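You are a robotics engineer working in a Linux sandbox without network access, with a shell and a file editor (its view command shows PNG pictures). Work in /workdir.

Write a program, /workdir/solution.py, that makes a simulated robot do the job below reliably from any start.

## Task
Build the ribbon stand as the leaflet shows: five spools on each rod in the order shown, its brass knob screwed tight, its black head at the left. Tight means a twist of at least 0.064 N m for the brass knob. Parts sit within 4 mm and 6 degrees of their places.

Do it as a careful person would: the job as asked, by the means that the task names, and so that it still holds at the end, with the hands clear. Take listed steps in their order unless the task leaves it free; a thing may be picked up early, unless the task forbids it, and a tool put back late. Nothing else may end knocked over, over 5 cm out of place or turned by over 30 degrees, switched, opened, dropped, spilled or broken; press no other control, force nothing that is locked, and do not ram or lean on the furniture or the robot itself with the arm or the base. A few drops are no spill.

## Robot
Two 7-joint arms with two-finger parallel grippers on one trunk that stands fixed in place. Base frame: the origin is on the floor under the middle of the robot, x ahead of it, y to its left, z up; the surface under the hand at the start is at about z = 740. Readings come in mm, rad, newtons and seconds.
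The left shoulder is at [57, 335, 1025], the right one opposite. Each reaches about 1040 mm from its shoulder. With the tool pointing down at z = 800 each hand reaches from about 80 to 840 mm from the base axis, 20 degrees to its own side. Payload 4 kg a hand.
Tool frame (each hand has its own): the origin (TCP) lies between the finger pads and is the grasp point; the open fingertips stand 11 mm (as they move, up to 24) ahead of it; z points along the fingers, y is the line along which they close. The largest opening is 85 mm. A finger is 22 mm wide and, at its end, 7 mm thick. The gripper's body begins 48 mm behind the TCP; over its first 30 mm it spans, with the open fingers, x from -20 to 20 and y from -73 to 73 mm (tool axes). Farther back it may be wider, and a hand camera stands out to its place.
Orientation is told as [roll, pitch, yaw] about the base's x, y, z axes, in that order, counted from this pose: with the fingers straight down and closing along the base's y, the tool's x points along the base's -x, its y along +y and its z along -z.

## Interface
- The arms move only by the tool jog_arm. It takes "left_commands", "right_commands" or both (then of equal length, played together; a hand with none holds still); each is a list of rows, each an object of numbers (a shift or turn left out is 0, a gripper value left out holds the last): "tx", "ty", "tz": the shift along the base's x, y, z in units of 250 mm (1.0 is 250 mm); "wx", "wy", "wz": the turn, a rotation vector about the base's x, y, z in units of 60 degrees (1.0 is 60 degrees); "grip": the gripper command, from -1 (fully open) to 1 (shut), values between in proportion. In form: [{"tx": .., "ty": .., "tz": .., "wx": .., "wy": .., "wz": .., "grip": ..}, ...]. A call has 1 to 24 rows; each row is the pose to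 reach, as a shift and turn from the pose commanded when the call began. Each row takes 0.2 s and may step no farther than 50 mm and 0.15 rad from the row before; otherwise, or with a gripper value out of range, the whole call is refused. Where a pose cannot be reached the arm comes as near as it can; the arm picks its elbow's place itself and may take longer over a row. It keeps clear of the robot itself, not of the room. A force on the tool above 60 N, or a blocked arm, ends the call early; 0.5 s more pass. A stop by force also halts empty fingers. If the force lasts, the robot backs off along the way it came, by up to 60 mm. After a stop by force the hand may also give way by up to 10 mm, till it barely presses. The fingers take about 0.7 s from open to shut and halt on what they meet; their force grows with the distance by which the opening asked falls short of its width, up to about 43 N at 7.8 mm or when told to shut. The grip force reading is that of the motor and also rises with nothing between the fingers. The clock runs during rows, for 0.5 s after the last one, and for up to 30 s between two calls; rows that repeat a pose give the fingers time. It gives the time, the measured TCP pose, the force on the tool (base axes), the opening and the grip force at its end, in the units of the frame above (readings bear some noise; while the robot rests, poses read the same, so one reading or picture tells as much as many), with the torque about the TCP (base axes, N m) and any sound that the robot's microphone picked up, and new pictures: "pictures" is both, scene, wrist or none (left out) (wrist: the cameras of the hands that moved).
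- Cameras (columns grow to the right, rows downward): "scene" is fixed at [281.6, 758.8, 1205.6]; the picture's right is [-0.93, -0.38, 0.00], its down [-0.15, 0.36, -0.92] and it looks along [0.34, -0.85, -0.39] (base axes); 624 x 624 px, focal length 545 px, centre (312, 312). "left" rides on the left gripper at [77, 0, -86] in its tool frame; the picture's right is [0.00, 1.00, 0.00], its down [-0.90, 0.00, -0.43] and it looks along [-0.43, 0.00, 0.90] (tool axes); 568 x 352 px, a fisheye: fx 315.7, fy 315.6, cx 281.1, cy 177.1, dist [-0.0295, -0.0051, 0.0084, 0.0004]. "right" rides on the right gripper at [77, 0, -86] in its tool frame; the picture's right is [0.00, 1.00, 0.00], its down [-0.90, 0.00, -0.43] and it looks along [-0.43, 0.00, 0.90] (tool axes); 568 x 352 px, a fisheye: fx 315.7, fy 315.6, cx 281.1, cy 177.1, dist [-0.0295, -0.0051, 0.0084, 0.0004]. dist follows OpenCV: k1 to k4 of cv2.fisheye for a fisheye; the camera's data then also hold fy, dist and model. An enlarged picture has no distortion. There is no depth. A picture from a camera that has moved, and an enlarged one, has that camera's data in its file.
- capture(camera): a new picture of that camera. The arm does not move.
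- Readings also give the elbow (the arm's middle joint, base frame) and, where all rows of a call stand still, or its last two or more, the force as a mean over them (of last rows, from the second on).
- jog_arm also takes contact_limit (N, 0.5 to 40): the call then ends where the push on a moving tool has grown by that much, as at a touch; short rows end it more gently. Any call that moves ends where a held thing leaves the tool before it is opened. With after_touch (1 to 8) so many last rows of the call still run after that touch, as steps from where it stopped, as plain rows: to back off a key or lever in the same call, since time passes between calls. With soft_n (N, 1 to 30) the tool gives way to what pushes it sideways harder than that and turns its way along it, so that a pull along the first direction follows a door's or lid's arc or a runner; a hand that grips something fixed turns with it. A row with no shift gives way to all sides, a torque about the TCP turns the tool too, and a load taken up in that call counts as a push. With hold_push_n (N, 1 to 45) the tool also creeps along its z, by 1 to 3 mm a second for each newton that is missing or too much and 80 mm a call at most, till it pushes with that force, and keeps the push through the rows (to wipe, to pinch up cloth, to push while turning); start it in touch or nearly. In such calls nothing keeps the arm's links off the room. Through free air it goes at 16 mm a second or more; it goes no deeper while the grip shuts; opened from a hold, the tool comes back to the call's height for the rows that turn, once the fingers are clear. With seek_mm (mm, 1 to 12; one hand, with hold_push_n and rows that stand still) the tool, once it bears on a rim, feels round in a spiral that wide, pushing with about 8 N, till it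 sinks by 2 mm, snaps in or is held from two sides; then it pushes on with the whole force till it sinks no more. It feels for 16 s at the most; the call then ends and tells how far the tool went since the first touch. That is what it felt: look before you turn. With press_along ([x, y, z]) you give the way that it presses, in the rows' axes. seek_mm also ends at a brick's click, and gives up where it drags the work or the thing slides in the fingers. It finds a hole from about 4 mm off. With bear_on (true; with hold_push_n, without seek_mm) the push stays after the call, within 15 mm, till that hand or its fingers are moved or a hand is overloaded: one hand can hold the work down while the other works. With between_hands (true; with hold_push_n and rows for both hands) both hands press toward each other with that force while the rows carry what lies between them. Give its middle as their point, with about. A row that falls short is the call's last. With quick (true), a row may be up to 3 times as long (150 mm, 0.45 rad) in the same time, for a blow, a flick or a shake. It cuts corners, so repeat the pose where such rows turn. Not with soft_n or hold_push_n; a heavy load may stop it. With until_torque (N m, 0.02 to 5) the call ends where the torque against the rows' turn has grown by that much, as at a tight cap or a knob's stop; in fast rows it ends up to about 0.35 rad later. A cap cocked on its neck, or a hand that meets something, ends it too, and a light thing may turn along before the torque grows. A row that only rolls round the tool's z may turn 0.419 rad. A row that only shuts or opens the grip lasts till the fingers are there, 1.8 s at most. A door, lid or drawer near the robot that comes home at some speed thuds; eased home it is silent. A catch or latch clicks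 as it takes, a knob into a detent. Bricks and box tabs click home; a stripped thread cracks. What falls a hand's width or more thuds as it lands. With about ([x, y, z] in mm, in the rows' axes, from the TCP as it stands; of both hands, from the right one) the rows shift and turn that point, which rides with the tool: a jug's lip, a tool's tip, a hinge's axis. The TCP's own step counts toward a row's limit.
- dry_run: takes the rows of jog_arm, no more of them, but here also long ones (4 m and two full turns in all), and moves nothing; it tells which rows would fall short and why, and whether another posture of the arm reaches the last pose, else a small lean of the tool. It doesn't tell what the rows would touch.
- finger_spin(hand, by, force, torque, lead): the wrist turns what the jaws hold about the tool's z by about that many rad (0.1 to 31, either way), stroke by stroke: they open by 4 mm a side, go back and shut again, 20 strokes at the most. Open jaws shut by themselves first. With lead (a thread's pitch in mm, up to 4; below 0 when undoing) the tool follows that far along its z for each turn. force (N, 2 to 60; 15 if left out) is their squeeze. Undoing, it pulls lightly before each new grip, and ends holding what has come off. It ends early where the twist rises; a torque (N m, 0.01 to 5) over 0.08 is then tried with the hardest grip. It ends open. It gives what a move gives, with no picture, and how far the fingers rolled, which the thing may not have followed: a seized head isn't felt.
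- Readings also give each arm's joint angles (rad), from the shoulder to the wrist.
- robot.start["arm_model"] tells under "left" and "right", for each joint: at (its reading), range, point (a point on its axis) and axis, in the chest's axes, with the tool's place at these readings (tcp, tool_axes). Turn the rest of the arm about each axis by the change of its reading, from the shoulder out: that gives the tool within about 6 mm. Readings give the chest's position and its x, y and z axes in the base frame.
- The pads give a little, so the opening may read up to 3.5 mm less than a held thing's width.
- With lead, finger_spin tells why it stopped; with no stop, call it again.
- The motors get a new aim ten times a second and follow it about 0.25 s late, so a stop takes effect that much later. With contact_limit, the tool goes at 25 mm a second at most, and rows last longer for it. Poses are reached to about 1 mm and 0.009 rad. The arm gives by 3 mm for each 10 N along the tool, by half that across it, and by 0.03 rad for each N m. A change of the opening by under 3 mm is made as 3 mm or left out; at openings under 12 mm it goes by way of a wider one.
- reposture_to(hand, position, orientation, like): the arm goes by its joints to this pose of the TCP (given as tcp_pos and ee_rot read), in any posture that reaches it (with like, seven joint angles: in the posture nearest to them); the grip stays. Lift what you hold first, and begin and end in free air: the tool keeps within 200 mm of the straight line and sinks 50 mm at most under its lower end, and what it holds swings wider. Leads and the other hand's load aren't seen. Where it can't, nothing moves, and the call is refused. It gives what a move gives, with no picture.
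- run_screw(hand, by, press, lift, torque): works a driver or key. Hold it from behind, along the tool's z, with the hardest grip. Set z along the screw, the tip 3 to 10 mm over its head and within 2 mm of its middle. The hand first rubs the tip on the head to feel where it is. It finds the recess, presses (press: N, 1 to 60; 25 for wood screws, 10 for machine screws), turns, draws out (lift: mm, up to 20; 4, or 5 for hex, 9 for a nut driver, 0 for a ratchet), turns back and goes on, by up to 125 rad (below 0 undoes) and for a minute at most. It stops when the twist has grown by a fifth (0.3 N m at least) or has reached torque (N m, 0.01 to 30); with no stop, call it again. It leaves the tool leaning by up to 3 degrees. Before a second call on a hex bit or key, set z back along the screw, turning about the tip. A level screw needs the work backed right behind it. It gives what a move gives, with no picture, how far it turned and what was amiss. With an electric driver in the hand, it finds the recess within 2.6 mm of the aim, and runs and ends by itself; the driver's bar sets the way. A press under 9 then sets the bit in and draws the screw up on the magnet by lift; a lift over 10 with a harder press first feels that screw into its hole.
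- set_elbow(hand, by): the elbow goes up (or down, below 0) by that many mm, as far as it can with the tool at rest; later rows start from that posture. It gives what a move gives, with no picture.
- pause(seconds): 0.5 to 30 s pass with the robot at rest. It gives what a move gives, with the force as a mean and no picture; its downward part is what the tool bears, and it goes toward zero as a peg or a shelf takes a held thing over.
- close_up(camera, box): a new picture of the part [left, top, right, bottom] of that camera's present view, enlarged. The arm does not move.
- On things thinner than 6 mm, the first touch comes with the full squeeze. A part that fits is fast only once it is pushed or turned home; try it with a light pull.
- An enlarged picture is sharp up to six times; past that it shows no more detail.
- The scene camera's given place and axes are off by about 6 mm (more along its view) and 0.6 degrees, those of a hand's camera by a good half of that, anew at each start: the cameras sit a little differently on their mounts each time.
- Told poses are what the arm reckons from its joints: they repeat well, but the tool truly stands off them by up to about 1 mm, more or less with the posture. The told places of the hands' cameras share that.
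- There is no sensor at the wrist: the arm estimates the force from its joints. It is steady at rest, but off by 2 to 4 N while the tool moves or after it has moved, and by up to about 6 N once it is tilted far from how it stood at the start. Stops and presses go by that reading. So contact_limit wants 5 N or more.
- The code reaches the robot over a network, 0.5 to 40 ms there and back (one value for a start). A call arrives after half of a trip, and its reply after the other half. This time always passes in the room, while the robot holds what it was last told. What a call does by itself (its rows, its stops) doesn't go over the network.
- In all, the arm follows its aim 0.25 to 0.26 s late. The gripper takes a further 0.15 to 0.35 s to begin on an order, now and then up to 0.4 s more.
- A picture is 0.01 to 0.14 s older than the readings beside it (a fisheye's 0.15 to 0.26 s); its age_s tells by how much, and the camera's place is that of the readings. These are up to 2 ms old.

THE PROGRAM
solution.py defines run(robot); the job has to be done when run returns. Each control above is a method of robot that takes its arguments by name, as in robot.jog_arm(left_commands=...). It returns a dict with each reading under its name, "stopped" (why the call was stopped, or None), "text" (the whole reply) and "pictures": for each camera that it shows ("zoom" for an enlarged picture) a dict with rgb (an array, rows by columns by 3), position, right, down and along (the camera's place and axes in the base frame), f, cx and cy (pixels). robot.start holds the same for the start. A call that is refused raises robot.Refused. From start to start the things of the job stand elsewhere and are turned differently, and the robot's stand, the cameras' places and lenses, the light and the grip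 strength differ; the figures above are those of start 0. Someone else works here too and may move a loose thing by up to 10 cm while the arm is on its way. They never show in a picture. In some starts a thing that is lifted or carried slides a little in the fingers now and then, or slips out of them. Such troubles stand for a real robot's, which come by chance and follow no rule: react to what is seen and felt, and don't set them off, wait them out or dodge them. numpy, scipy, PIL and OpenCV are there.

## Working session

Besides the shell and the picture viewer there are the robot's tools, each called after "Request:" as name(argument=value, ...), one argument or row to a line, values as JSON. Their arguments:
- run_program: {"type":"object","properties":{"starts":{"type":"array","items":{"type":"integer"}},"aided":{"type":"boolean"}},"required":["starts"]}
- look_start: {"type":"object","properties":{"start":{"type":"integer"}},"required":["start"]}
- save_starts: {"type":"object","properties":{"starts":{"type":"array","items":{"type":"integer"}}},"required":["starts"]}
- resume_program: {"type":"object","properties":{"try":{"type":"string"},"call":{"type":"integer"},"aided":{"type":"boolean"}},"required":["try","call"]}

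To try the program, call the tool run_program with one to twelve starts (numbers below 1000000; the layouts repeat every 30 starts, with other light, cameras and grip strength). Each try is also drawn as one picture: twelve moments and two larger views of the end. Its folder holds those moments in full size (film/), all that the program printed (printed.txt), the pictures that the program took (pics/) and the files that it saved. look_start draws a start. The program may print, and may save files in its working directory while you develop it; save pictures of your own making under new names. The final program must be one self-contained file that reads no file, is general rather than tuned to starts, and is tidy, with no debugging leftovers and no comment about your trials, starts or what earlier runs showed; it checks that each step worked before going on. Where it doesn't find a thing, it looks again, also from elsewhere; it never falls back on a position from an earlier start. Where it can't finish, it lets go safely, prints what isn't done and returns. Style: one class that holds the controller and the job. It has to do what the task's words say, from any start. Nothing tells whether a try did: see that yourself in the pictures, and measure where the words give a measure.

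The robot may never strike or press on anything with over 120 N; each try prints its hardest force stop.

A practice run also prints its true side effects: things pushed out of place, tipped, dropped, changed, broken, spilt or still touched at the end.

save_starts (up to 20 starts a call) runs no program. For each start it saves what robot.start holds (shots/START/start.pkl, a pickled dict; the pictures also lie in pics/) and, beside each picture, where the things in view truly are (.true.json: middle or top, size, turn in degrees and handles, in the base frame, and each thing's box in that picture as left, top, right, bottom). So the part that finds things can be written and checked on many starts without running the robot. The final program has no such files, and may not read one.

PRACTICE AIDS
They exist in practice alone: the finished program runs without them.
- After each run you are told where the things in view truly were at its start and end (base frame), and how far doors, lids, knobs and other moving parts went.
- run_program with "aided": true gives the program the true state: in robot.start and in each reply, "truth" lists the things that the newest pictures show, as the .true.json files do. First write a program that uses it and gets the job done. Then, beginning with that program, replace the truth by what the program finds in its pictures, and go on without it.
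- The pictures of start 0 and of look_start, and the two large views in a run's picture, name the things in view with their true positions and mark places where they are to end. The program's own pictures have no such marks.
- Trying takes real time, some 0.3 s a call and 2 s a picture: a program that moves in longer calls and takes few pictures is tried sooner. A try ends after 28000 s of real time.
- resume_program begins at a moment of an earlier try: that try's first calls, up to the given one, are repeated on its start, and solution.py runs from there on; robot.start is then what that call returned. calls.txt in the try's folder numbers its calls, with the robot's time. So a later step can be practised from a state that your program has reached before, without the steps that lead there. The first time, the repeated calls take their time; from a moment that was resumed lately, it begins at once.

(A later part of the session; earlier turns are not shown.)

```bash
cd /workdir && cat src/00_head* src/10_eyes*
```

```text
"""Builds the ribbon stand of the leaflet: two panels, two rods with five spools each, two knobs.

Lengths are in mm and poses are 4 x 4 matrices in the robot's base frame. A round part has its
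origin in the middle of its underside and z along its axis. The base has its origin in the middle
of its top, x to the right and y to the rear; a panel has the same axes, with its origin between
the shoulders that rest on the base.
"""
from functools import lru_cache
from itertools import islice, product
from types import SimpleNamespace

import cv2
import numpy as np
from scipy.ndimage import map_coordinates
from scipy.optimize import least_squares
from scipy.spatial.transform import Rotation

TABLE = 740.0
BENCH = ((330, 930), (-680, 620))
UP = np.array([0.0, 0.0, 1.0])
SIDE = {"left": 1, "right": -1}
UPPER_ARM, FOREARM, HAND = 421.0, 314.0, 310.0

# A knob's height on its rod after the first stroke of the wrist and when it is home; the stroke and its advance.
STARTED, SEATED = 148.0, 143.0
STROKE, SINK = 5.2, 0.83

# The leaflet: for each rod its name, the height and depth of its notches, and its spools from the head on.
ROWS = [("front rod", (-40, 50.5), ("red", "orange", "yellow", "green", "teal")),
        ("rear rod", (40, 105), ("black", "blue", "purple", "pink", "white"))]

# Colours of the ribbons, as multiples of the mat's red, green and blue.
RIBBONS = {
    "red": (1.22, 0.42, 0.45), "orange": (1.34, 0.86, 0.54), "yellow": (1.32, 1.18, 0.56),
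    "green": (0.54, 0.94, 0.53), "teal": (0.39, 0.88, 0.95), "black": (0.41, 0.39, 0.41),
    "blue": (0.46, 0.57, 1.12), "purple": (0.82, 0.46, 1.02), "pink": (1.32, 0.97, 1.15),
    "white": (1.33, 1.28, 1.35),
}


# ---- Poses

def pose(p=(0, 0, 0), turn=(0, 0, 0)):
    T = np.eye(4)
    T[:3, :3], T[:3, 3] = Rotation.from_rotvec(turn).as_matrix(), p
    return T


def yawed(x, y, z, yaw):
    return pose((x, y, z), (0, 0, yaw))


def aimed(p, tilt, bearing=0.0):
    """The tool at p, pointing down and tilted by so many degrees toward the bearing, where its camera is."""
    return yawed(*p, bearing) @ pose(turn=(0, -np.radians(tilt), 0)) @ pose(turn=(np.pi, 0, 0))


def raised(T, height):
    return pose(height * UP) @ T


def drawn_back(T, distance):
    return T @ pose(-distance * UP)


def shifted(T, frame, step):
    """T after a shift and turn, given as six numbers in the axes of a frame."""
    return frame @ pose(step[:3], step[3:]) @ inverse(frame) @ T


def apply(T, points):
    return np.asarray(points, float) @ np.swapaxes(T[..., :3, :3], -1, -2) + (
        T[:3, 3] if T.ndim == 2 else T[..., None, :3, 3])


def inverse(T):
    return np.linalg.inv(T)


def turn_between(A, B):
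    return Rotation.from_matrix(B[:3, :3] @ A[:3, :3].T).as_rotvec()


def length(v):
    return np.linalg.norm(v, axis=-1)


def apart(A, B):
    return length(A[..., :3, 3] - B[..., :3, 3])


def unit(v):
    return v / np.maximum(length(v), 1e-9)[..., None]


def heading(v):
    return np.arctan2(v[..., 1], v[..., 0])


def wrap(angle):
    return (angle + np.pi) % (2 * np.pi) - np.pi


def straight(A, B, pitch=40.0):
    """Poses on the straight way from A to B, without A."""
    turn = turn_between(A, B)
    count = int(max(apart(A, B) / pitch, length(turn) / 0.13)) + 1
    return [pose(A[:3, 3] + s * (B - A)[:3, 3], s * turn) @ pose(-A[:3, 3]) @ A
            for s in np.arange(1, count + 1) / count]


# ---- The arm with its elbow up, for places of the wrist that are counted from the shoulder

def forearm(wrist):
    """The forearm's axes: z along it, x down and y to the left."""
    reach = length(wrist)
    slope = np.arccos(wrist[..., 2] / reach) + np.arccos(
        np.clip((FOREARM ** 2 + reach ** 2 - UPPER_ARM ** 2) / (2 * FOREARM * reach), -1, 1))
    angles = np.stack([heading(wrist), slope], -1)
    return Rotation.from_euler("ZY", angles.reshape(-1, 2)).as_matrix().reshape(*wrist.shape, 3)


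def wrist_joints(wrist, tools):
    """The swing, the bend and the twist of the wrist for these tool poses."""
    M = np.swapaxes(forearm(wrist), -1, -2) @ tools[..., :3, :3]
    return np.stack([heading(M[..., 2]), np.arccos(np.clip(M[..., 2, 2], -1, 1)), -heading(M[..., 2, :])], -1)


def within_reach(wrist):
    """The wrist's place, shifted level so that the arm is neither stretched out nor has its elbow over the shoulder."""
    radius, z = length(wrist[..., :2])[..., None], wrist[..., 2:]
    near = np.maximum(330, 100 + np.sqrt(np.maximum(FOREARM ** 2 - (408 - z) ** 2, 0)))
    far = np.sqrt(np.maximum(724 ** 2 - z ** 2, 1))
    return np.concatenate([wrist[..., :2] * np.clip(radius, near, far) / radius, z], -1)


# ---- Shapes
# A solid is (pose, half sizes, round). An edge sample is (point, tangent, two directions that have to face
# the camera for it to show, by how much); a flank sample is (point on a cylinder's axis, axis, a radius).

def circle(radius, count=24):
    a = np.arange(count) * 2 * np.pi / count
    return radius * np.c_[np.cos(a), np.sin(a), 0 * a]


def rings(radii, z):
    return np.concatenate([circle(r, 16) + z * UP for r in radii])


def grid(xs, ys, zs=0.0):
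    return np.stack(np.meshgrid(xs, ys, zs, indexing="ij"), -1).reshape(-1, 3).astype(float)


def box(xs, ys, zs):
    span = np.array([xs, ys, zs], float)
    return pose(span.mean(1)), np.ptp(span, axis=1) / 2, False


def drum(radius, low, high):
    return box((-radius, radius), (-radius, radius), (low, high))[:2] + (True,)


def placed(T, solids):
    return [(T @ P, half, is_round) for P, half, is_round in solids]


def gap(solids, points, beyond=30.0):
    """Distance from each point to the nearest solid, below zero inside it, and no more than beyond."""
    flat = points.reshape(-1, 3)
    least = np.full(len(flat), beyond)
    x, y, z = np.ascontiguousarray(flat.T)
    for T, half, is_round in solids:
        mid, span = T[:3, 3], np.abs(T[:3, :3]) @ half + beyond
        near = np.flatnonzero(z < mid[2] + span[2])
        near = near[(np.abs(x[near] - mid[0]) < span[0]) & (np.abs(y[near] - mid[1]) < span[1])]
        if len(near):
            q = np.abs((flat[near] - mid) @ T[:3, :3])
            q = np.c_[length(q[:, :2]), q[:, 2]] - half[1:] if is_round else q - half
            least[near] = np.minimum(least[near], length(np.maximum(q, 0)) + np.minimum(q.max(1), 0))
    return least.reshape(points.shape[:-1])


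def skin(solids, pitch=11.0):
    """Points all over the surface of these solids."""
    points = []
    for T, half, is_round in solids:
        lattice = grid(*[np.linspace(-1, 1, int(2 * h / pitch) + 2) for h in half])
        lattice = lattice[np.abs(lattice).max(1) == 1]
        if is_round:
            lattice[:, :2] = unit(lattice[:, :2]) * np.abs(lattice[:, :2]).max(1, keepdims=True)
        points.append(apply(T, lattice * half))
    return np.concatenate(points)


def edge(points, tangents, first, second, margin=0.0):
    return np.stack(np.broadcast_arrays(points, tangents, first, second, margin * UP), 1)


def ring(radius, z, face, side=0, count=32):
    """A circle seen from above (face 1) or below (-1): its near side (1), its far side (-1) or all of it."""
    out = circle(1, count)
    return edge(radius * out + z * UP, np.cross(UP, out), face * UP, side * out if side else face * UP, 0.2 * (not side))


def rim(radius, z, face, count=32):
    """The end of a cylinder, where it forms the outline."""
    return np.concatenate([ring(radius, z, face, -1, count), ring(radius, z, -face, 1, count)])


def line(a, b, first, second=None, pitch=4.0, inset=1.5):
    """A straight marking on a face, or the corner between two faces, given by their normals."""
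    a, b = np.array(a, float), np.array(b, float)
    along = np.linspace(inset, length(b - a) - inset, max(2, int(length(b - a) / pitch)))
    looks = [(first, first, 0.2)] if second is None else [(first, -second), (-first, second), (first, second, 0.35)]
    return np.concatenate([edge(a + along[:, None] * unit(b - a), unit(b - a), *look) for look in looks])


def rectangle(x, y, half_x, half_y, z=0.0, face=1, wall=False, inset=1.5):
    corners = np.array([(1, -1, 0), (1, 1, 0), (-1, 1, 0), (-1, -1, 0)]) * (half_x, half_y, 0) + (x, y, z)
    return np.concatenate([line(a, b, face * UP, np.cross(unit(b - a), UP) if wall else None, inset=inset)
                           for a, b in zip(corners, np.roll(corners, -1, 0))])


def shape(solids, edges=(), flanks=()):
    return SimpleNamespace(
        solids=solids, edges=np.concatenate([np.zeros((0, 5, 3)), *edges]),
        flanks=np.reshape([[z * UP, UP, (radius, 0, 0)] for radius, low, high, pitch in flanks
                           for z in np.arange(low, high, pitch)], (-1, 3, 3)))


def hull(form):
    return np.r_[skin(form.solids), form.edges[:, 0]]


def part(kind, name, T, *parts):
    """A thing of the job: its pose (None while it is missing), where it may be then, and what is mounted on it."""
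    return SimpleNamespace(kind=kind, name=name, T=T, guesses=[], parts=list(parts))


def capped(thing):
    return any(mounted.kind == "knob" for mounted in thing.parts)


def sort_of(thing):
    return "loaded rod" if capped(thing) else thing.kind


def has_yaw(thing, T):
    return thing.kind in ("base", "panel") or abs(T[2, 2]) < 0.99


def shape_of(thing):
    """A thing's shape, with all that is mounted on it. Under a knob the spools have play, so their edges don't count."""
    own = SHAPES["white spool" if thing.name == "white" else thing.kind]
    whole = SimpleNamespace(**vars(own))
    for mounted in thing.parts:
        inner = shape_of(mounted)
        whole.solids = whole.solids + placed(mounted.T, inner.solids)
        for name in ("flanks",) if mounted.kind == "spool" and capped(thing) else ("edges", "flanks"):
            samples = getattr(inner, name) @ mounted.T[:3, :3].T
            samples[:, 0] += mounted.T[:3, 3]
            setattr(whole, name, np.concatenate([getattr(whole, name), samples]))
    return whole


def middle(thing, T):
    return apply(T, skin(shape_of(thing).solids).mean(0))


def panel_shape():
    right = np.array([1.0, 0, 0])
    corners = np.array([(0, y, z) for y, z in (
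        (-64, 0), (-64, 69), (-50.5, 69), (-47.5, 65), (-47.5, 44), (-32.5, 44), (-32.5, 65), (-29.5, 69),
        (-13.5, 69), (18, 123), (29.5, 123), (32.5, 119), (32.5, 99), (47.5, 99), (47.5, 119), (50.5, 123),
        (64, 123), (64, 0))])
    normals = np.cross(right, unit(np.diff(corners, axis=0)))
    faces = [line(a + 4.5 * s * right, b + 4.5 * s * right, s * right, n)
             for a, b, n in zip(corners, corners[1:], normals) for s in (-1, 1)]
    across = [line(c - 4.5 * right, c + 4.5 * right, m, n, pitch=1.5)
              for c, m, n in zip(corners[1:], normals, normals[1:])]
    blocks = [box((-4.5, 4.5), ys, zs) for ys, zs in (
        ((-64, 64), (0, 44)), ((-64, -48.5), (0, 69)), ((-31.5, 64), (0, 69)), ((18, 64), (0, 99)),
        ((18, 31.5), (0, 123)), ((48.5, 64), (0, 123)), ((-48, 48), (-16, 0)))]
    slope = pose((0, 14.3, 89), (-0.528, 0, 0)), np.array([4.5, 14, 31]), False
    return shape(blocks + [slope], faces + across)


def finger_edges(s):
    seen = unit(np.array([1, -0.3 * s, -1]))
    return [line((x, s * y, -25), (x, s * y, 5), seen, pitch=2) for x, y in ((-11, 42.6), (11, 44), (11, 49.1))] + [
        line((-6, s * 42.6, 10.5), (6, s * 42.6, 10.5), seen, pitch=1),
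        line((10.3, s * 43.1, 7.9), (10.3, s * 48.6, 7.9), seen, pitch=0.5, inset=0.5)]


def hand_solids(opening):
    """Body, camera, wrist and then the fingers with their linkage, in the tool's frame."""
    tip, w = 24 - 13 * (opening / 85) ** 2.6, opening / 2
    solids = [box((-22, 22), (-42, 42), (-130, -55)), box((-56, -20), (-25, 25), (-112, -68)),
              box((20, 105), (-20, 20), (-125, -88)), box((20, 95), (-48, 48), (-175, -135)),
              drum(47, -360, -130)]
    for s in (-1, 1):
        solids += [box((-11, 11), (s * w, s * (w + 7)), (tip - 38, tip)),
                   box((-9, 9), (s * (w + 5), s * (w + 13)), (tip - 40, tip - 14)),
                   box((-14, 14), (s * (w + 2), s * (w + 24)), (tip - 62, tip - 40)),
                   box((-20, 20), (s * 10, s * (56 + opening / 5)), (-100, tip - 60))]
    return solids


@lru_cache(maxsize=None)
def hand_skin(opening):
    solids = hand_solids(opening)
    points = skin(solids)
    return points[gap(solids, points) > -1]


SLOTS = [(x, y, half) for x in (-67, 67) for y, half in ((25, 23.5), (-38, 10.5))]
SPOOL_ENDS = [ring(r, 11 + 11 * f, f, side, count) for f in (1, -1) for r, side, count in ((26.8, -1, 32), (6, 0, 16))]
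SHAPES = {
    "spool": shape([drum(26, 0, 22)], SPOOL_ENDS + [
        ring(r, 11 + z * f, f, side, count) for f in (1, -1)
        for r, z, side, count in ((21.6, 11, 0, 32), (10.9, 11, 0, 20), (26.9, 9.7, 1, 32), (25.8, -9.4, 1, 32))],
        [(26, 5, 19, 6)]),
    "white spool": shape([drum(26, 0, 22)], SPOOL_ENDS + [ring(26.8, 11 - 11 * f, f, 1) for f in (1, -1)]),
    "knob": shape([drum(12, 0, 3), drum(7, 3, 16), drum(13.8, 16, 27), drum(12.5, 27, 28)],
                  [rim(13.3, 27.7, 1), rim(13.7, 16, -1), rim(12, 3, 1), rim(11.8, 0, -1), ring(3, 0, -1, count=12)],
                  [(7, 5, 15, 3), (13.9, 17, 27, 2)]),
    "rod": shape([drum(19, 0, 12), drum(7, 12, 25), drum(12, 25, 28), drum(5, 28, 142), drum(3, 142, 152)],
                 [rim(18.7, 11.5, 1), rim(18.8, 0, -1), rim(2.1, 152, 1, 12)],
                 [(19, 2, 11, 2), (5, 30, 140, 4), (2.9, 143, 150, 1.5)]),
    "base": shape([box((-95, 95), (-75, 75), (-18, 0))],
                  [rectangle(x, y, 5, half) for x, y, half in SLOTS]
                  + [rectangle(0, -62.3, 30, 8), rectangle(0, 0, 95, 75, inset=10),
                     rectangle(0, 0, 95, 75, -18, -1, wall=True, inset=10)]),
    "panel": panel_shape(),
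    "groove": shape([box((-19, 19), (-60, 60), (-22, 8))]),
    "leaflet": shape([box((-148, 148), (-210, 210), (-80, 0))], [rectangle(0, 0, 148, 210, inset=10)]),
    "fingers": shape([], finger_edges(-1) + finger_edges(1)),
}


# ---- Looks

def ramp(value, low, high):
    return np.clip((value - low) / (high - low), 0, 1)


def trait(name, colours):
    red, blue = colours[..., 0], colours[..., 2]
    warmth = (red - blue) / (red + blue + 0.1)
    if name == "light":
        return np.minimum(colours.min(-1), 1.4)
    if name.endswith("thing"):
        grey = colours.mean(-1)
        return np.max([ramp(np.ptp(colours, axis=-1) / (grey + 0.05), 0.035, 0.07), ramp(grey, 1.15, 1.3),
                       ramp(grey, 0.7, 0.5)], axis=0)
    if name == "dark":
        return ramp(colours.max(-1), 0.8, 0.6) * ramp(np.abs(warmth), 0.2, 0.1)
    if name == "brass":
        return np.maximum(ramp(warmth, 0.04, 0.12), ramp(red, 1.1, 1.2))
    return ramp(warmth, -0.05, -0.2) if name == "blue" else ramp(warmth, 0.05, 0.13)


def on_panel(points, xs=(0,)):
    return np.array([(x, y, z + 22) for x in xs for y, z in points], float)


PANEL_WOOD = [(56, 116), (24, 116), (58, 92), (38, 92), (10, 92), (-22, 62), (-56, 62), (0, 62), (30, 62), (58, 62)]
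< truncated lines 368-385 >
...)],
    "leaflet": [(pose((74, 0, 131), (0, -np.pi / 3, 0)), True, 0.3, [
        ("thing", weight, np.concatenate([grid([0.58 * z - ahead], ys, z) for z in (20, 60)]))
        for weight, ahead, ys in ((1, 0, range(-190, 191, 20)), (-0.5, 0, (-240, -225, 225, 240)),
                                  (-0.5, 25, range(-190, 191, 20)))])],
}

# How a part may lie after a fall: the trait that it is found by, and each turn (degrees) and height over the table.
FALLS = {
    "spool": ("solid thing", [((0, 24, 0), 0), ((0, 36, 0), 0), ((0, 0, 0), 20), ((0, 90, 0), 0)]),
    "knob": ("brass", [((0, 84, 0), 0), ((180, 0, 0), 0)]),
    "panel": ("solid wood", [((0, 90 * s, 0), height) for s in (-1, 1) for height in (0, 20)]
              + [((90 * s, 0, 0), 0) for s in (-1, 0, 1)]),
    "rod": ("solid thing", [((0, 96.5, 0), 0)]),
    "loaded rod": ("solid thing", [((0, 90, 0), 0)]),
    "base": ("", []),
}


def resting(form, turn, height=0):
    """The pose in which a shape, turned by so many degrees, rests over the origin."""
    T = pose(turn=np.radians(turn))
    points = apply(T, hull(form))
    return pose(height * UP - points.min(0) - np.ptp(points, axis=0) * (0.5, 0.5, 0)) @ T


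def fallen_lies(thing):
    """The lies of a fallen thing. It is known by its section at half its height, a spool by its face if that is up."""
    mark, falls = FALLS[sort_of(thing)]
    form = shape_of(thing)
    for turn, height in falls:
        T = resting(form, turn, height)
        if thing.kind == "spool" and T[2, 2] > 0.5:
            marks = [(name, weight, np.rint(apply(T, at) / (1, 1, 4)) * (1, 1, 4))
                     for name, weight, at in LIES["spool"][0][3]]
        else:
            x, y, z = apply(T, hull(form)).max(0)
            section = grid(np.arange(-x - 14, x + 14, 3), np.arange(-y - 14, y + 14, 3), round((height + z) / 2))
            room = gap(placed(T, form.solids), section)
            marks = [(mark, 1, section[room < 0]), (mark, -1, section[(room > 6) & (room < 14)])]
        yield T, has_yaw(thing, T), 0.3, marks


# ---- Grasps

def grasp(tool, width, opening, run_in, cost=0.0, mounts=True):
    """The tool's pose on a part, the width that it grips, its opening before and the length of its approach.

    A grasp that doesn't mount serves only to stand the part up or to move it on the table.
    """
    return SimpleNamespace(tool=tool, width=width, opening=opening, run_in=run_in, cost=cost, mounts=mounts)


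GRASPS = {
    "spool": [grasp(aimed((-4, 0, 25), 42), 53, 72, 55)] + [
        grasp(aimed((-tilt / 10, 0, 25), tilt), 53, 72, 45, mounts=False) for tilt in (0, 20)],
    "knob": [grasp(aimed((0, 0, 27), 0), 27.5, 45, 45)] + [
        grasp(tool, 27.5, 45, 45, mounts=False) for tool in (
            aimed((-3, 0, 29), 25), aimed((-14, 0, 31), 55), aimed((-14, 0, 23), 85),
            pose(28 * UP, (np.pi, 0, 0)) @ aimed((-15, 0, 25), 55))],
    "screwing": grasp(aimed((0, 0, 181), 0), 27.5, 60, 40),
    "panel": [grasp(aimed((0, 15, 91), tilt, np.pi / 2), 9, 30, 60, abs(tilt - 10) / 100) for tilt in range(-30, 51, 10)]
    + [grasp(aimed((-21.5 * s, y, z), 90, (1 - s) * np.pi / 2), 16.5, 24.5, 40, mounts=False)
       for s in (-1, 1) for y, z in ((-55.7, 59), (55.7, 114))],
    "rod": [grasp(aimed((0, 0, 164), 0), 6, 30, 30), grasp(aimed((-8, 0, 166), 30), 6, 30, 30),
            grasp(aimed((-13, 0, 52), 70), 10, 30, 40, mounts=False)],
    "loaded rod": [grasp(aimed((-4, 0, 90), tilt), 53, 72, 55, abs(tilt - 70) / 100) for tilt in (60, 70, 80, 88)],
    "base": [grasp(aimed((x, 25 - s * tilt / 4, 19 + tilt / 10), tilt, s * np.pi / 2), 23, 30, 40)
             for x in (-85.3, 85.3) for s in (-1, 1) for tilt in (0, 20)],
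}

# The poses, in a part's own frame, in which it looks the same.
SPINS = np.array([yawed(0, 0, 0, np.radians(a)) for a in range(0, 360, 10)])
TURNS = {"spool": np.r_[SPINS, pose(22 * UP, (np.pi, 0, 0)) @ SPINS], "knob": SPINS, "rod": SPINS,
         "panel": SPINS[:1], "base": SPINS[:1]}

# Tool poses from which a hand camera has a good view of the origin.
LOOKOUTS = np.r_[SPINS @ aimed((-20, 0, 230), 10), SPINS @ aimed((-130, 0, 230), 40)]
CAMERA = np.array([[77.0, 0, -86]])
PARKED = {hand: aimed((450, 570 * side, TABLE + 280), 10) for hand, side in SIDE.items()}


class RibbonStand:
    """The controller of both arms and their cameras, and the job."""

    class Setback(Exception):
        """A step didn't go as it should."""

    def __init__(self, robot):
        self.robot = robot
        self.reading = robot.start
        chest = pose(robot.start["chest position"])
        chest[:3, :3] = np.transpose(robot.start["chest axes"])
        self.shoulder = {hand: apply(chest, (60, 335 * side, 0)) for hand, side in SIDE.items()}
        self.mount = {hand: pose() for hand in SIDE}
        self.mat = {}
        names = [("base", "base"), *[(kind, kind) for kind in ("panel", "rod", "knob")] * 2,
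                 *[("spool", colour) for colour in RIBBONS]]
        self.things = [part(kind, name, None) for kind, name in names]
        self.base = self.things[0]
        self.fixtures = []
        self.hand = "left"
        self.held = None

    def tool(self, hand):
        T = pose(self.reading[hand + "_tcp_pos"])
        T[:3, :3] = Rotation.from_euler("xyz", self.reading[hand + "_ee_rot"]).as_matrix() * (-1, 1, -1)
        return T

    def joints(self, hand):
        return self.reading[hand + "_joint angles"]

    def opening(self, hand):
        return self.reading[hand + "_width"]

    def standing(self):
        """The things whose places are known and which aren't in a hand."""
        return [thing for thing in self.things if thing.T is not None and not (self.held and thing is self.held.thing)]

    def solids(self, *left_out):
        """All that is known to stand on the table."""
        things = [thing for thing in self.things if thing.T is not None and not any(thing is t for t in left_out)]
        return self.fixtures + [solid for thing in things for solid in placed(thing.T, shape_of(thing).solids)]

    # ---- Cameras

    def view(self, hand):
        """A hand camera's newest picture, with the fingers in front of it and its colours relative to the mat."""
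        picture = self.reading["pictures"][hand]
        told = pose(picture["position"])
        told[:3, :3] = np.transpose([picture["right"], picture["down"], picture["along"]])
        view = SimpleNamespace(hand=hand, told=told, lens=picture, rgb=picture["rgb"].astype(np.float32),
                               tool=self.tool(hand), fingers=placed(self.tool(hand), hand_solids(self.opening(hand))[5:]))
        view.blind = np.zeros(view.rgb.shape[:2], np.uint8)
        load = self.held.thing if self.held and hand == self.hand else None
        for T, half, _ in view.fingers + (placed(load.T, shape_of(load).solids) if load else []):
            corners = apply(T, grid(*[(-h - 1, h + 1) for h in half]))
            cv2.fillConvexPoly(view.blind, cv2.convexHull(self.project(view, corners).astype(np.int32)), 1)
        seen = self.sample(view, grid(np.arange(350, 850, 8), np.arange(-560, 520, 8), TABLE))
        seen = seen[np.isfinite(seen[:, 0])]
        if hand in self.mat:
            seen = seen[np.abs(unit(seen) - unit(self.mat[hand])).max(1) < 0.03]
        mat = np.median(seen, axis=0) if len(seen) > 20 else self.mat.get(hand, np.full(3, 170.0))
        self.mat.setdefault(hand, mat)
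        view.rgb /= mat.astype(np.float32)
        return view

    def camera(self, view):
        return view.told @ self.mount[view.hand]

    def project(self, view, points):
        T, lens = self.camera(view), view.lens
        v = (points - T[:3, 3]) @ T[:3, :3]
        r = np.maximum(length(v[..., :2]), 1e-6)
        angle = np.minimum(np.arctan2(r, v[..., 2]), 1.4)
        spread = angle * np.polyval([*lens["dist"][::-1], 1], angle ** 2)
        return v[..., :2] * (spread / r)[..., None] * (lens["f"], lens["fy"]) + (lens["cx"] - 0.5, lens["cy"] - 0.5)

    @staticmethod
    def in_frame(view, pixels):
        return ((pixels > 2) & (pixels < np.array(view.blind.shape[::-1]) - 3)).all(-1)

    def sample(self, view, points):
        """The colours seen toward these points, NaN where the picture doesn't show them."""
        pixels = self.project(view, points)
        seen = self.in_frame(view, pixels)
        seen[seen] = view.blind[tuple(np.rint(pixels[seen]).astype(int).T[::-1])] == 0
        colours = np.full(points.shape, np.nan, np.float32)
        colours[seen] = self.colours(view, pixels[seen])
        return colours

    @staticmethod
    def colours(view, pixels):
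        at = np.moveaxis(pixels[..., ::-1], -1, 0)
        return np.stack([map_coordinates(view.rgb[..., c], at, order=1, mode="nearest") for c in range(3)], -1)

    # ---- Fitting a part's edges to pictures

    def visible_edges(self, view, form, T, others):
        """Points and tangents, in the part's frame, of the outlines and markings that this view shows."""
        eye = apply(inverse(T), self.camera(view)[:3, 3])
        facing = np.einsum("nij,nj->in", form.edges[:, 2:4], unit(eye - form.edges[:, 0]))
        shows = facing.min(0) > length(form.edges[:, 4])
        centre, axis, radius = form.flanks[:, 0], form.flanks[:, 1], length(form.flanks[:, 2])[:, None]
        aside = unit(np.cross(axis, eye - centre))
        away = np.cross(aside, axis)
        sine = np.minimum(radius / ((eye - centre) * away).sum(1, keepdims=True), 1)
        edges = np.concatenate([form.edges[shows, :2]] + [
            np.stack([centre + radius * (sine * away + s * np.sqrt(1 - sine ** 2) * aside), axis], 1) for s in (-1, 1)])
        sight = unit(eye - edges[:, 0])
        keep = (np.abs((edges[:, 1] * sight).sum(1)) < 0.985) & self.in_frame(view, self.project(view, apply(T, edges[:, 0])))
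        edges, sight = edges[keep], sight[keep]
        steps = np.minimum(np.r_[2:40:2, 40:260:4], length(eye - edges[:, 0])[:, None] - 25)
        rays = edges[:, None, 0] + sight[:, None] * steps[..., None]
        keep = gap(form.solids, rays, 2.0).min(1) > -0.5
        keep &= gap(list(others) + view.fingers * bool(form.solids), apply(T, rays), 2.0).min(1) > 0.5
        return edges[keep]

    def combs(self, models, T, frame, steps, reach):
        """For each edge sample: the contrast on a line across it, how each step moves it there, its pixels per mm."""
        contrast, slope, scale = [], [], []
        for view, model in models:
            points = model[:, 0]
            pixels = self.project(view, apply(T, points))
            along = unit(self.project(view, apply(T, points + 0.1 * model[:, 1])) - pixels)
            normal = along[:, ::-1] * (1, -1)
            comb = pixels[:, None] + np.arange(-reach - 0.75, reach + 0.8, 0.5)[:, None] * normal[:, None]
            colours = sum(self.colours(view, comb + s * along[:, None]) for s in (-0.6, 0.6)) / 2
            contrast.append(length(colours[:, 3:] - colours[:, :-3]))
            moved = self.project(view, apply(np.array([shifted(T, frame, 0.01 * step) for step in steps]), points))
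            slope.append(100 * ((moved - pixels) * normal).sum(2).T)
            scale.append(view.lens["f"] / length(apply(T, points) - view.told[:3, 3]))
        return np.concatenate(contrast), np.concatenate(slope), np.concatenate(scale)

    @staticmethod
    def best_shift(contrast, slope, span):
        """Coarse search, over the three freedoms that show most, for the shift that meets the strongest edges."""
        moves = np.abs(slope).mean(0) * span
        tries = np.zeros((1, slope.shape[1]))
        for k in np.argsort(-moves)[:3]:
            count = int(min(moves[k] * 1.5, 7))
            values = span * np.arange(-count, count + 1) / max(count, 1)
            tries = (tries[:, None] + values[:, None] * np.eye(slope.shape[1])[k]).reshape(-1, slope.shape[1])
        wide = 2 * int(moves.max() / 7) + 1
        contrast = cv2.blur(cv2.dilate(np.minimum(contrast, 0.35), np.ones((1, wide), np.uint8)), (3, 1))
        at = np.rint(2 * tries @ slope.T).astype(int) + contrast.shape[1] // 2
        inside = np.clip(at, 0, contrast.shape[1] - 1)
        met = contrast[np.arange(len(slope)), inside] * (at == inside)
        return tries[np.argmax(met.mean(1) * (1 - 0.03 * (tries ** 2).sum(1)))]

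    def fit(self, views, form, T, slack, others=(), frame=None):
        """Moves a shape till its edges lie on those of the pictures.

        slack tells how far off the pose may be, in mm and rad along and about the axes of the frame, which are
        level if none is given. Returns the pose and the share of its visible edges that were found, which is NaN
        if too few are in view.
        """
        if frame is None:
            frame = pose(apply(T, np.mean(form.edges[:, 0], axis=0)))
        steps = np.diag(slack)[np.flatnonzero(slack)]
        start, x = T, np.zeros(len(steps))
        for stage, (span, reach) in enumerate(((1, 40), (0.25, 12), (0, 3), (0, 2), (0, 2))):
            if stage in (0, 2):
                models = [(view, self.visible_edges(view, form, T, others)) for view in views]
                models = [(view, model) for view, model in models if len(model) > 10]
            if not models:
                return start, np.nan
            contrast, slope, scale = self.combs(models, T, frame, steps, reach)
            if span:
                x = x + self.best_shift(contrast, slope, span)
            else:
                peak = contrast[:, 1:-1].argmax(1) + 1
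                before, top, after = (contrast[np.arange(len(peak)), peak + k] for k in (-1, 0, 1))
                found = (top >= before) & (top >= after) & (top > 0.07)
                miss = peak / 2 - reach + 0.25 * (before - after) / np.minimum(before - 2 * top + after, -1e-6) * found
                allowed, change = np.maximum(1 if len(views) == 1 else 1.4, 0.5 * scale), 0 * x
                for width in (2.0, 1.0, 0.6, 0.6):
                    weight = found * np.minimum(top / 0.2, 1) / (1 + ((miss - slope @ change) / allowed / width) ** 2) ** 2
                    weighted = slope.T * weight / allowed ** 2
                    change = np.linalg.solve(weighted @ slope + np.eye(len(x)), weighted @ miss - x)
                x = x + change
            T = shifted(start, frame, x @ steps)
        return T, np.mean(found & (np.abs(miss - slope @ change) < allowed))

    def locate(self, views, thing, T, reach=7):
        """Fits a thing that rests near this pose. Its height is known, so a fitted one only takes up camera errors."""
        fitted, share = self.fit(views, shape_of(thing), T, (reach, reach, 1, 0, 0, 0.009 * reach * has_yaw(thing, T)),
                                 self.solids(thing))
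        return raised(fitted, T[2, 3] - fitted[2, 3]), share

    @staticmethod
    def best(fits):
        return max(fits, key=lambda fit: np.nan_to_num(fit[1]))
```

```bash
cd /workdir && cat src/12_find*
```

```text
    # ---- Finding the parts

    def candidates(self, views, lie, area, count):
        """The poses in this area (x range, y range) that best meet the marks of a part that lies so."""
        rest, turns, least, marks = lie
        cell = 3.0 if turns else 2.0
        half = int(max(length(points[:, :2]).max() for _, _, points in marks) / cell) + 2
        xs, ys = (np.arange(low - half * cell, high + half * cell, cell) for low, high in area)
        layers = {}
        for z in {z for _, _, points in marks for z in points[:, 2]}:
            colours = np.array([self.sample(view, grid(xs, ys, TABLE + z)) for view in views])
            seen = np.isfinite(colours[..., 0])
            for name in {name for name, _, points in marks if z in points[:, 2]}:
                shown = trait(name, colours)
                fused = (np.where(seen, shown, 1).min(0) if name.startswith("solid")
                         else np.nansum(shown, axis=0) / np.maximum(seen.sum(0), 1))
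                fused = np.where(seen.any(0), fused, 1.0 if name == "light" else 0.3)
                layers[name, z] = fused.reshape(len(xs), len(ys)).astype(np.float32)
        yaws = np.radians(np.arange(0, 360, 5)) if turns else [0.0]
        scores = np.zeros((len(yaws), len(xs), len(ys)), np.float32)
        for score, yaw in zip(scores, yaws):
            kernels = {key: np.zeros((2 * half + 1, 2 * half + 1), np.float32) for key in layers}
            for name, weight, points in marks:
                cells = np.rint(apply(yawed(0, 0, 0, yaw), points)[:, :2] / cell).astype(int) + half
                for (i, j), z in zip(cells, points[:, 2]):
                    kernels[name, z][i, j] += weight / len(points)
            score += sum(cv2.filter2D(layers[key], -1, kernels[key]) for key in layers)
        best = np.pad(scores.max(0)[half:-half, half:-half], half)
        best[gap(self.solids(), grid(xs, ys, TABLE + max(z for _, z in layers)), 2.0).reshape(best.shape) < 1] = 0
        found = []
        while len(found) < count and best.max() > least:
            i, j = np.unravel_index(best.argmax(), best.shape)
            found.append(yawed(xs[i], ys[j], TABLE, yaws[scores[:, i, j].argmax()]) @ rest)
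            cv2.circle(best, (int(j), int(i)), int(24 / cell), 0, -1)
        return found

    def ribbon(self, views, T):
        """The name of the colour that a spool shows upward, or None if it doesn't look like a spool."""
        def colour(points):
            seen = np.concatenate([self.sample(view, apply(T, points)) for view in views])
            return np.nanmedian(seen, axis=0) if np.isfinite(seen[:, 0]).sum() >= 10 else np.zeros(3)

        if T[2, 2] > 0.5:
            ring, rims = colour(rings([14, 18], 22)), colour(rings([8.4, 24], 22))
        else:
            ring, rims = colour(26 * T[2, :3] + grid([-3, 0, 3], [-3, 0, 3], [8, 11, 14])), np.full(3, 1.3)
        if not ring.any() or rims.min() < 0.75 or rims.min() < 0.72 * rims.max():
            return None
        names, shades = list(RIBBONS), np.array(list(RIBBONS.values()))
        misses = 3 * length(unit(shades) - unit(ring)) + 0.5 * np.abs(shades.mean(1) / 1.3 - ring.mean() / rims.mean())
        return names[misses.argmin()]

    def shows_hole(self, views, T):
        """Whether most views show a dark spot at this pose's origin, as the underside of a knob has."""
        votes = [(inner.min() < 0.6 * np.median(outer)) - 0.5 for inner, outer in (
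            [self.sample(view, apply(T, rings(radii, 0)))[:, 0] for radii in ([0, 1.5], [7])] for view in views)
            if np.isfinite(outer).all()]
        return sum(votes) > 0

    def calibrate(self, views):
        """Finds how the hand cameras sit on their mounts: from spools and slots in several views, and the fingers."""
        sights, marks, far, near = [], [], [], []
        for view in views:
            for T in self.candidates([view], LIES["spool"][0], BENCH, 12):
                T, share = self.fit([view], SHAPES["spool"], T, (3, 3, 0, 0, 0, 0))
                if share > 0.7 and self.ribbon([view], T):
                    sights.append((view, apply(T, 22 * UP), 22))
        for T in self.candidates(views, LIES["base"][0], BENCH, 1):
            for view in views:
                seen, share = self.fit([view], SHAPES["base"], T, (8, 8, 4, 0, 0, 0.06))
                slots = apply(seen, [(x, y, 0) for x, y, _ in SLOTS])
                if share > 0.6:
                    sights += [(view, slot, 18) for slot in slots[np.isfinite(self.sample(view, slots)[:, 0])]]
        for view, point, height in sights:
            same = [k for k, mark in enumerate(marks) if length(mark - point) < 20]
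            if not same:
                marks.append(np.r_[point[:2], TABLE + height])
            far.append((view, same[0] if same else len(marks) - 1, self.project(view, point)))
        marks = np.reshape(marks, (-1, 3))

        def misses(x):
            self.mount = {hand: pose(3 * v[:3], 0.006 * v[3:]) for hand, v in zip(SIDE, np.split(x[:12], 2))}
            points = marks + np.c_[x[12:].reshape(-1, 2), np.zeros(len(marks))]
            return np.concatenate([x[:12]] + [2 * (self.project(view, points[k]) - pixel) for view, k, pixel in far]
                                  + [2 * (self.project(view, pads) - pixels).ravel() for view, pads, pixels in near])

        x = least_squares(misses, np.zeros(12 + 2 * len(marks)), loss="soft_l1").x
        misses(x)
        pads = grid([0], [-43, 43], [-20, 8])
        for view in views:
            T, share = self.fit([view], SHAPES["fingers"], view.tool, (3, 3, 3, 0, 0, 0), frame=view.tool)
            if share > 0.85:
                near.append((view, apply(view.tool, pads), self.project(view, apply(T, pads))))
        misses(least_squares(misses, x, loss="soft_l1").x)

    def find_leaflet(self, views):
        """Notes where the leaflet leans behind the parts, so that the hands keep off it."""
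        fits = [self.fit(views, SHAPES["leaflet"], T, (18, 18, 0, 0, 0, 0.06), frame=pose(apply(T, (-148, 0, 0))))
                for T in self.candidates(views, LIES["leaflet"][0], ((650, 1000), (-350, 350)), 8) if T[0, 0] > 0]
        if fits:
            self.fixtures += placed(self.best(fits)[0], SHAPES["leaflet"].solids)

    @staticmethod
    def lies(thing):
        """How a thing may lie. A rod that stands with parts on it is known by the topmost of them."""
        if thing.kind == "rod" and thing.parts:
            top = thing.parts[-1]
            _, _, least, marks = LIES[top.kind][0]
            return [(pose(), False, 0.7 * least, [(name, weight, apply(top.T, at)) for name, weight, at in marks])]
        return [(rest, turns, least * (0.5 if thing.parts else 1), marks) for rest, turns, least, marks in LIES[thing.kind]]

    def missing(self):
        return [thing for thing in self.things if thing.T is None]

    def lose(self, thing, *guesses):
        thing.guesses, thing.T = [*guesses, thing.T], None

    def sighting(self, views, thing, T, fallen=False, others=()):
        """Fits a thing near this pose. Returns the pose and the credit that the fit deserves."""
        if thing.kind == "spool" and self.ribbon(views, T) != thing.name:
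            return T, 0
        form = shape_of(thing)
        slack = (6, 6, 4, 0.15, 0.15, 0.2) if fallen else (6, 6, 0, 0, 0, 0.1 * has_yaw(thing, T))
        T, share = self.fit(views, form, T, slack, others)
        if thing.kind == "knob" and T[2, 2] > 0.9 and self.shows_hole(views, raised(T, 28)):
            return T, 0
        if fallen:
            sunk = TABLE - apply(T, hull(form))[:, 2].min()
            return raised(T, sunk * (sunk > -3)), (share - 0.06) * (share > 0.55 and sunk < 4)
        return T, share * (share > (0.3 if thing.kind == "spool" else 0.5))

    def has_room(self, thing, T):
        """Whether a thing could be there, among the others. A panel's foot may be in the rack."""
        solids = placed(T, shape_of(thing).solids)
        points = np.r_[skin(solids), [P[:3, 3] for P, _, _ in solids]]
        points = points[(points[:, 2] > TABLE + 35) | (thing.kind != "panel" or T[2, 2] < 0.9)]
        return gap(self.solids(), points).min() > -5

    def detect(self, views, least=0.0):
        """Gives each missing thing the pose at which these views show it best. One that was lost may have fallen."""
        finds, spots = [], {}
        for thing in self.missing() if views else ():
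            fits = [self.sighting(views, thing, T, others=self.solids()) for T in thing.guesses]
            for fallen in (False, True):
                if fallen and (not thing.guesses or self.best(fits)[1] > 0.85):
                    break
                key, count = (thing.kind, len(thing.parts), fallen), 16 if thing.kind in ("spool", "knob") else 6
                if key not in spots:
                    lies = fallen_lies(thing) if fallen else self.lies(thing)
                    spots[key] = [T for lie in lies for T in self.candidates(views, lie, BENCH, count)]
                sightings = [self.sighting(views, thing, T, fallen) for T in spots[key]]
                fits += [(T, credit) for T, credit in sightings if credit > 0 and self.has_room(thing, T)]
            finds += [(credit, T, thing) for T, credit in fits if credit > least]
        for _, T, thing in sorted(finds, key=lambda find: -find[0]):
            if thing.T is None and all(length(middle(other, other.T) - middle(thing, T)) > 20 for other in self.standing()):
                thing.T = T
```

```bash
cd /workdir && sed -n 362,392p src/00_head.py; cat src/15_arms*
```

```text
def on_panel(points, xs=(0,)):
    return np.array([(x, y, z + 22) for x in xs for y, z in points], float)


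PANEL_WOOD = [(56, 116), (24, 116), (58, 92), (38, 92), (10, 92), (-22, 62), (-56, 62), (0, 62), (30, 62), (58, 62)]
PANEL_AIR = [(-12, 92), (-35, 92), (-58, 92), (0, 116), (-25, 116), (-56, 116), (74, 116), (74, 62), (-74, 62)]

# How each part can lie: its pose over the table, whether its yaw shows, the least score of a find, and the
# marks that it is found by, as (trait, weight, points over the table).
LIES = {
    "base": [(pose(18 * UP), True, 0.9, [
        ("wood", 1, np.r_[grid([-84, -45, 0, 45, 84], [-40, 0, 35, 66], 18), grid([-84, -50, 50, 84], [-66], 18)]),
        ("wood", -0.7, np.r_[grid([-106, 106], [-60, -20, 20, 60], 18), grid([-80, -30, 30, 80], [-86, 86], 18)]),
        ("dark", 0.3, grid([-67, 67], [-38, 10, 25, 40], 18)),
        ("blue", 0.6, grid([-26, -13, 0, 13, 26], [-62], 18))])],
    "panel": [(pose(22 * UP), True, 0.7, [
        ("solid wood", 1, on_panel(PANEL_WOOD)), ("solid wood", -0.5, on_panel(PANEL_WOOD, (-16, 16))),
        ("solid wood", -0.5, on_panel(PANEL_AIR)), ("dark", 0.8, grid([-13, 13], [-50, -25, 0, 25, 50], 30)),
        ("dark", -0.4, grid([-13, 13], [-72, 72], 30))])],
    "spool": [(pose(), False, 0.4, [("light", 1, rings([8.3], 22)), ("light", -1, rings([0, 2.5], 22)),
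                                    ("light", 0.5, rings([24], 22)), ("light", -0.5, rings([31], 22))])],
    "rod": [(pose(), False, 0.35, [("dark", 1, rings([11, 16], 10)), ("dark", -1, rings([24, 29], 10))])],
    "knob": [(pose(), False, 0.45, [("brass", 1, rings([4, 10], 28)), ("brass", -1, rings([22, 27], 28))])],
    "leaflet": [(pose((74, 0, 131), (0, -np.pi / 3, 0)), True, 0.3, [
        ("thing", weight, np.concatenate([grid([0.58 * z - ahead], ys, z) for z in (20, 60)]))
        for weight, ahead, ys in ((1, 0, range(-190, 191, 20)), (-0.5, 0, (-240, -225, 225, 240)),
                                  (-0.5, 25, range(-190, 191, 20)))])],
}

# How a part may lie after a fall: the trait that it is found by, and each turn (degrees) and height over the table.

    # ---- Moving the arms

    def follow(self, ways, opening=None, look=False, **options):
        """Leads each hand through its poses, and tells whether that went without a stop."""
        rows = max(map(len, ways.values())) + 2 * look
        ways = {hand: way + way[-1:] * (rows - len(way)) for hand, way in ways.items()}
        for first in range(0, rows, 24):
            commands = {hand + "_commands": self.rows(self.tool(hand), way[first:first + 24], opening)
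                        for hand, way in ways.items()}
            self.obey(self.robot.jog_arm, pictures="wrist" if look and first + 24 >= rows else "none",
                      **commands, **options)
            ends = [(self.tool(hand), way[:first + 24][-1]) for hand, way in ways.items()]
            if self.reading["stopped"] or any(apart(*end) > 12 or length(turn_between(*end)) > 0.05 for end in ends):
                return False
        return True

    @staticmethod
    def rows(start, way, opening):
        rows, last = [], np.zeros(3)
        for T in way:
            turn = turn_between(start, T)
            last = min((turn, turn - 2 * np.pi * unit(turn)), key=lambda v: length(v - last))
            values = np.r_[(T - start)[:3, 3] / 250, last / np.radians(60)]
            rows.append(dict(zip(("tx", "ty", "tz", "wx", "wy", "wz"), values.tolist())))
            if opening is not None:
                rows[-1]["grip"] = float(np.clip(1 - 2 * opening / 85, -1, 1))
        return rows

    def obey(self, control, **arguments):
        """Calls one of the robot's controls and keeps track of what the hand holds."""
        try:
            self.reading = control(**arguments)
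        except self.robot.Refused as refusal:
            raise self.Setback(f"the robot refused a move ({refusal})") from refusal
        if self.held:
            thing = self.held.thing
            thing.T = self.tool(self.hand) @ self.held.T
            if "left the tool" in (self.reading["stopped"] or "") or self.opening(self.hand) < self.held.grip.width - 4:
                thing.T[2, 3] = self.held.origin[2, 3]
                self.lose(thing, self.held.goal)
                self.held = None
                raise self.Setback(f"the {thing.name} slipped out of the fingers")

    def glide(self, goal, pitch=40.0, **options):
        """The working hand goes straight to a pose. Tells whether it got there."""
        return self.follow({self.hand: straight(self.tool(self.hand), goal, pitch)}, **options)

    def glance(self, goal):
        """The working hand goes straight toward a pose, and returns its view from where it got."""
        if not self.glide(goal, 20, look=True):
            self.glide(self.tool(self.hand), look=True)
        return self.view(self.hand)

    def set_opening(self, opening):
        self.follow({self.hand: [self.tool(self.hand)]}, opening)

    def wrist(self, hand, tools):
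        return tools[..., :3, 3] - HAND * tools[..., :3, 2] - self.shoulder[hand]

    def twist(self, hand):
        """The twist that the wrist would have with the elbow up, counted on past half a turn as its joints are."""
        tool, joints = self.tool(hand), self.joints(hand)
        swing, _, twist = wrist_joints(self.wrist(hand, tool), tool)
        about = SIDE[hand] * (joints[4] + joints[6]) - swing
        return about + wrap(twist - about)

    def twist_at(self, hand, tool):
        return wrist_joints(self.wrist(hand, tool), tool)[2]

    def rolled(self, tool, twist):
        """This pose of the working hand, rolled about its own axis till the wrist has this twist."""
        return tool @ yawed(0, 0, 0, twist - self.twist_at(self.hand, tool))

    def way(self, hand, goal, height):
        """Poses that lead straight up or down to a height, across at that height, and on to the goal.

        Across, the wrist's joints turn evenly, so that they don't run into their limits and the wrist doesn't flip.
        """
        start = self.tool(hand)
        ends = np.array([raised(T, height - T[2, 3]) for T in (start, goal)])
        wrists = within_reach(self.wrist(hand, ends))
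        joints = wrist_joints(wrists, ends)
        joints[0, 2] = self.twist(hand) + wrap(joints[0, 2] - self.twist(hand))
        joints = np.clip(joints, (-2.2, 0.35, -2.8), (2.2, 1.8, 2.8))
        count = int(max(apart(*ends) / 12, np.abs(joints[1] - joints[0]).max() / 0.04)) + 2
        wrists = np.linspace(*wrists, count)
        turns = Rotation.from_euler("ZYZ", np.linspace(*joints, count) + (0, 0, np.pi)).as_matrix()
        tools = np.array([ends[0]] * count)
        for _ in range(6):
            wrists = within_reach(wrists + 0.6 * (height - tools[:, 2, 3:]) * UP)
            tools[:, :3, :3] = forearm(wrists) @ turns
            tools[:, :3, 3] = self.shoulder[hand] + wrists + HAND * tools[:, :3, 2]
        corners = [start, tools[0]]
        for T, after in zip(tools[1:], tools[2:]):
            if len(straight(corners[-1], after, 45)) > 1:
                corners.append(T)
        corners += [tools[-1], goal]
        return [T for A, B in zip(corners, corners[1:]) if apart(A, B) > 1 or length(turn_between(A, B)) > 0.01
                for T in straight(A, B, 30 if B is goal else 45)] + [goal]

    def load(self):
        """Points all over the held thing, in the tool's frame."""
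        return apply(self.held.T, skin(shape_of(self.held.thing).solids)) if self.held else np.zeros((0, 3))

    def overhang(self):
        return length(self.load()).max(initial=20) - 20

    def clear_way(self, goal, opening):
        """The lowest way to the goal that leaves room round the hand and its load; else the roomiest.

        An empty hand stays high, and so does any hand while a thing is missing.
        """
        start, solids = self.tool(self.hand), self.solids(self.held and self.held.thing)
        points = np.r_[hand_skin(round(max(opening or 0, self.opening(self.hand)))), self.load()]
        wanted = min(25, self.room([start, goal], points, solids) - 1)
        lowest = (min if self.held else max)(start[2, 3], goal[2, 3])
        if (self.missing() or not self.held) and length((goal - start)[:2, 3]) > 80:
            lowest = max(lowest, TABLE + 200 + self.overhang())
        best = -np.inf, None
        for height in np.arange(lowest, max(lowest, TABLE + 380) + 1, 25):
            way = self.way(self.hand, goal, height)
            dense = [T for A, B in zip([start] + way, way) for T in straight(A, B, 14)]
            room = self.room(dense, points, solids)
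            if room >= wanted:
                return way
            best = max(best, (room, way), key=lambda option: option[0])
        return best[1]

    def stride(self, way, opening, look):
        """Leads the working hand along a way in stretches, raising the elbow wherever it has drifted aside."""
        for first in range(0, len(way), 12):
            if abs(self.joints(self.hand)[2]) > 0.6:
                self.obey(self.robot.set_elbow, hand=self.hand, by=200)
            if not self.follow({self.hand: way[first:first + 12]}, opening, look and first + 12 >= len(way)):
                return False
        return True

    def travel(self, goal, opening=None, look=False):
        """Brings the working hand to a pose in free air, if need be in a new posture, and returns its view."""
        for attempt in range(3):
            if attempt == 2 or abs(self.joints(self.hand)[4]) > 2.8 or self.joints(self.hand)[5] < -0.2:
                self.start_afresh()
            if self.stride(self.clear_way(goal, opening), opening, look):
                return self.view(self.hand) if look else None
            if self.reading["stopped"]:
                for thing in self.standing():
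                    if length((thing.T - self.tool(self.hand))[:2, 3]) < 150:
                        self.lose(thing)
                raise self.Setback(f"the {self.hand} hand met something on its way")
        raise self.Setback(f"the {self.hand} arm doesn't get there")

    def start_afresh(self):
        """Lifts the hand and leads the arm by its joints, a quarter of the way at a time, to an easy posture."""
        hand, side = self.hand, SIDE[self.hand]
        self.glide(raised(self.tool(hand), max(0, TABLE + 230 + self.overhang() - self.tool(hand)[2, 3])))
        easy = -side * heading(self.wrist(hand, self.tool(hand))), 0.3, 0, 1.4, 0, 1.4, 0
        for joints in np.linspace(self.joints(hand), easy, 5)[1:]:
            T = pose(self.shoulder[hand])
            for swing, bend, link in zip(joints[:6:2] * (-side, side, side), joints[1::2], (UPPER_ARM, FOREARM, HAND)):
                T = T @ yawed(0, 0, 0, swing) @ pose(turn=(0, bend, 0)) @ pose(link * UP)
            angles = Rotation.from_matrix((T @ yawed(0, 0, 0, side * joints[6]))[:3, :3] * (1, -1, -1)).as_euler("xyz")
            self.obey(self.robot.reposture_to, hand=hand, position=T[:3, 3].tolist(), orientation=angles.tolist(),
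                      like=joints.tolist())

    def park(self):
        if apart(self.tool(self.hand), PARKED[self.hand]) > 10:
            self.travel(PARKED[self.hand])

    def use(self, hand):
        if hand != self.hand:
            self.park()
            self.hand = hand
```

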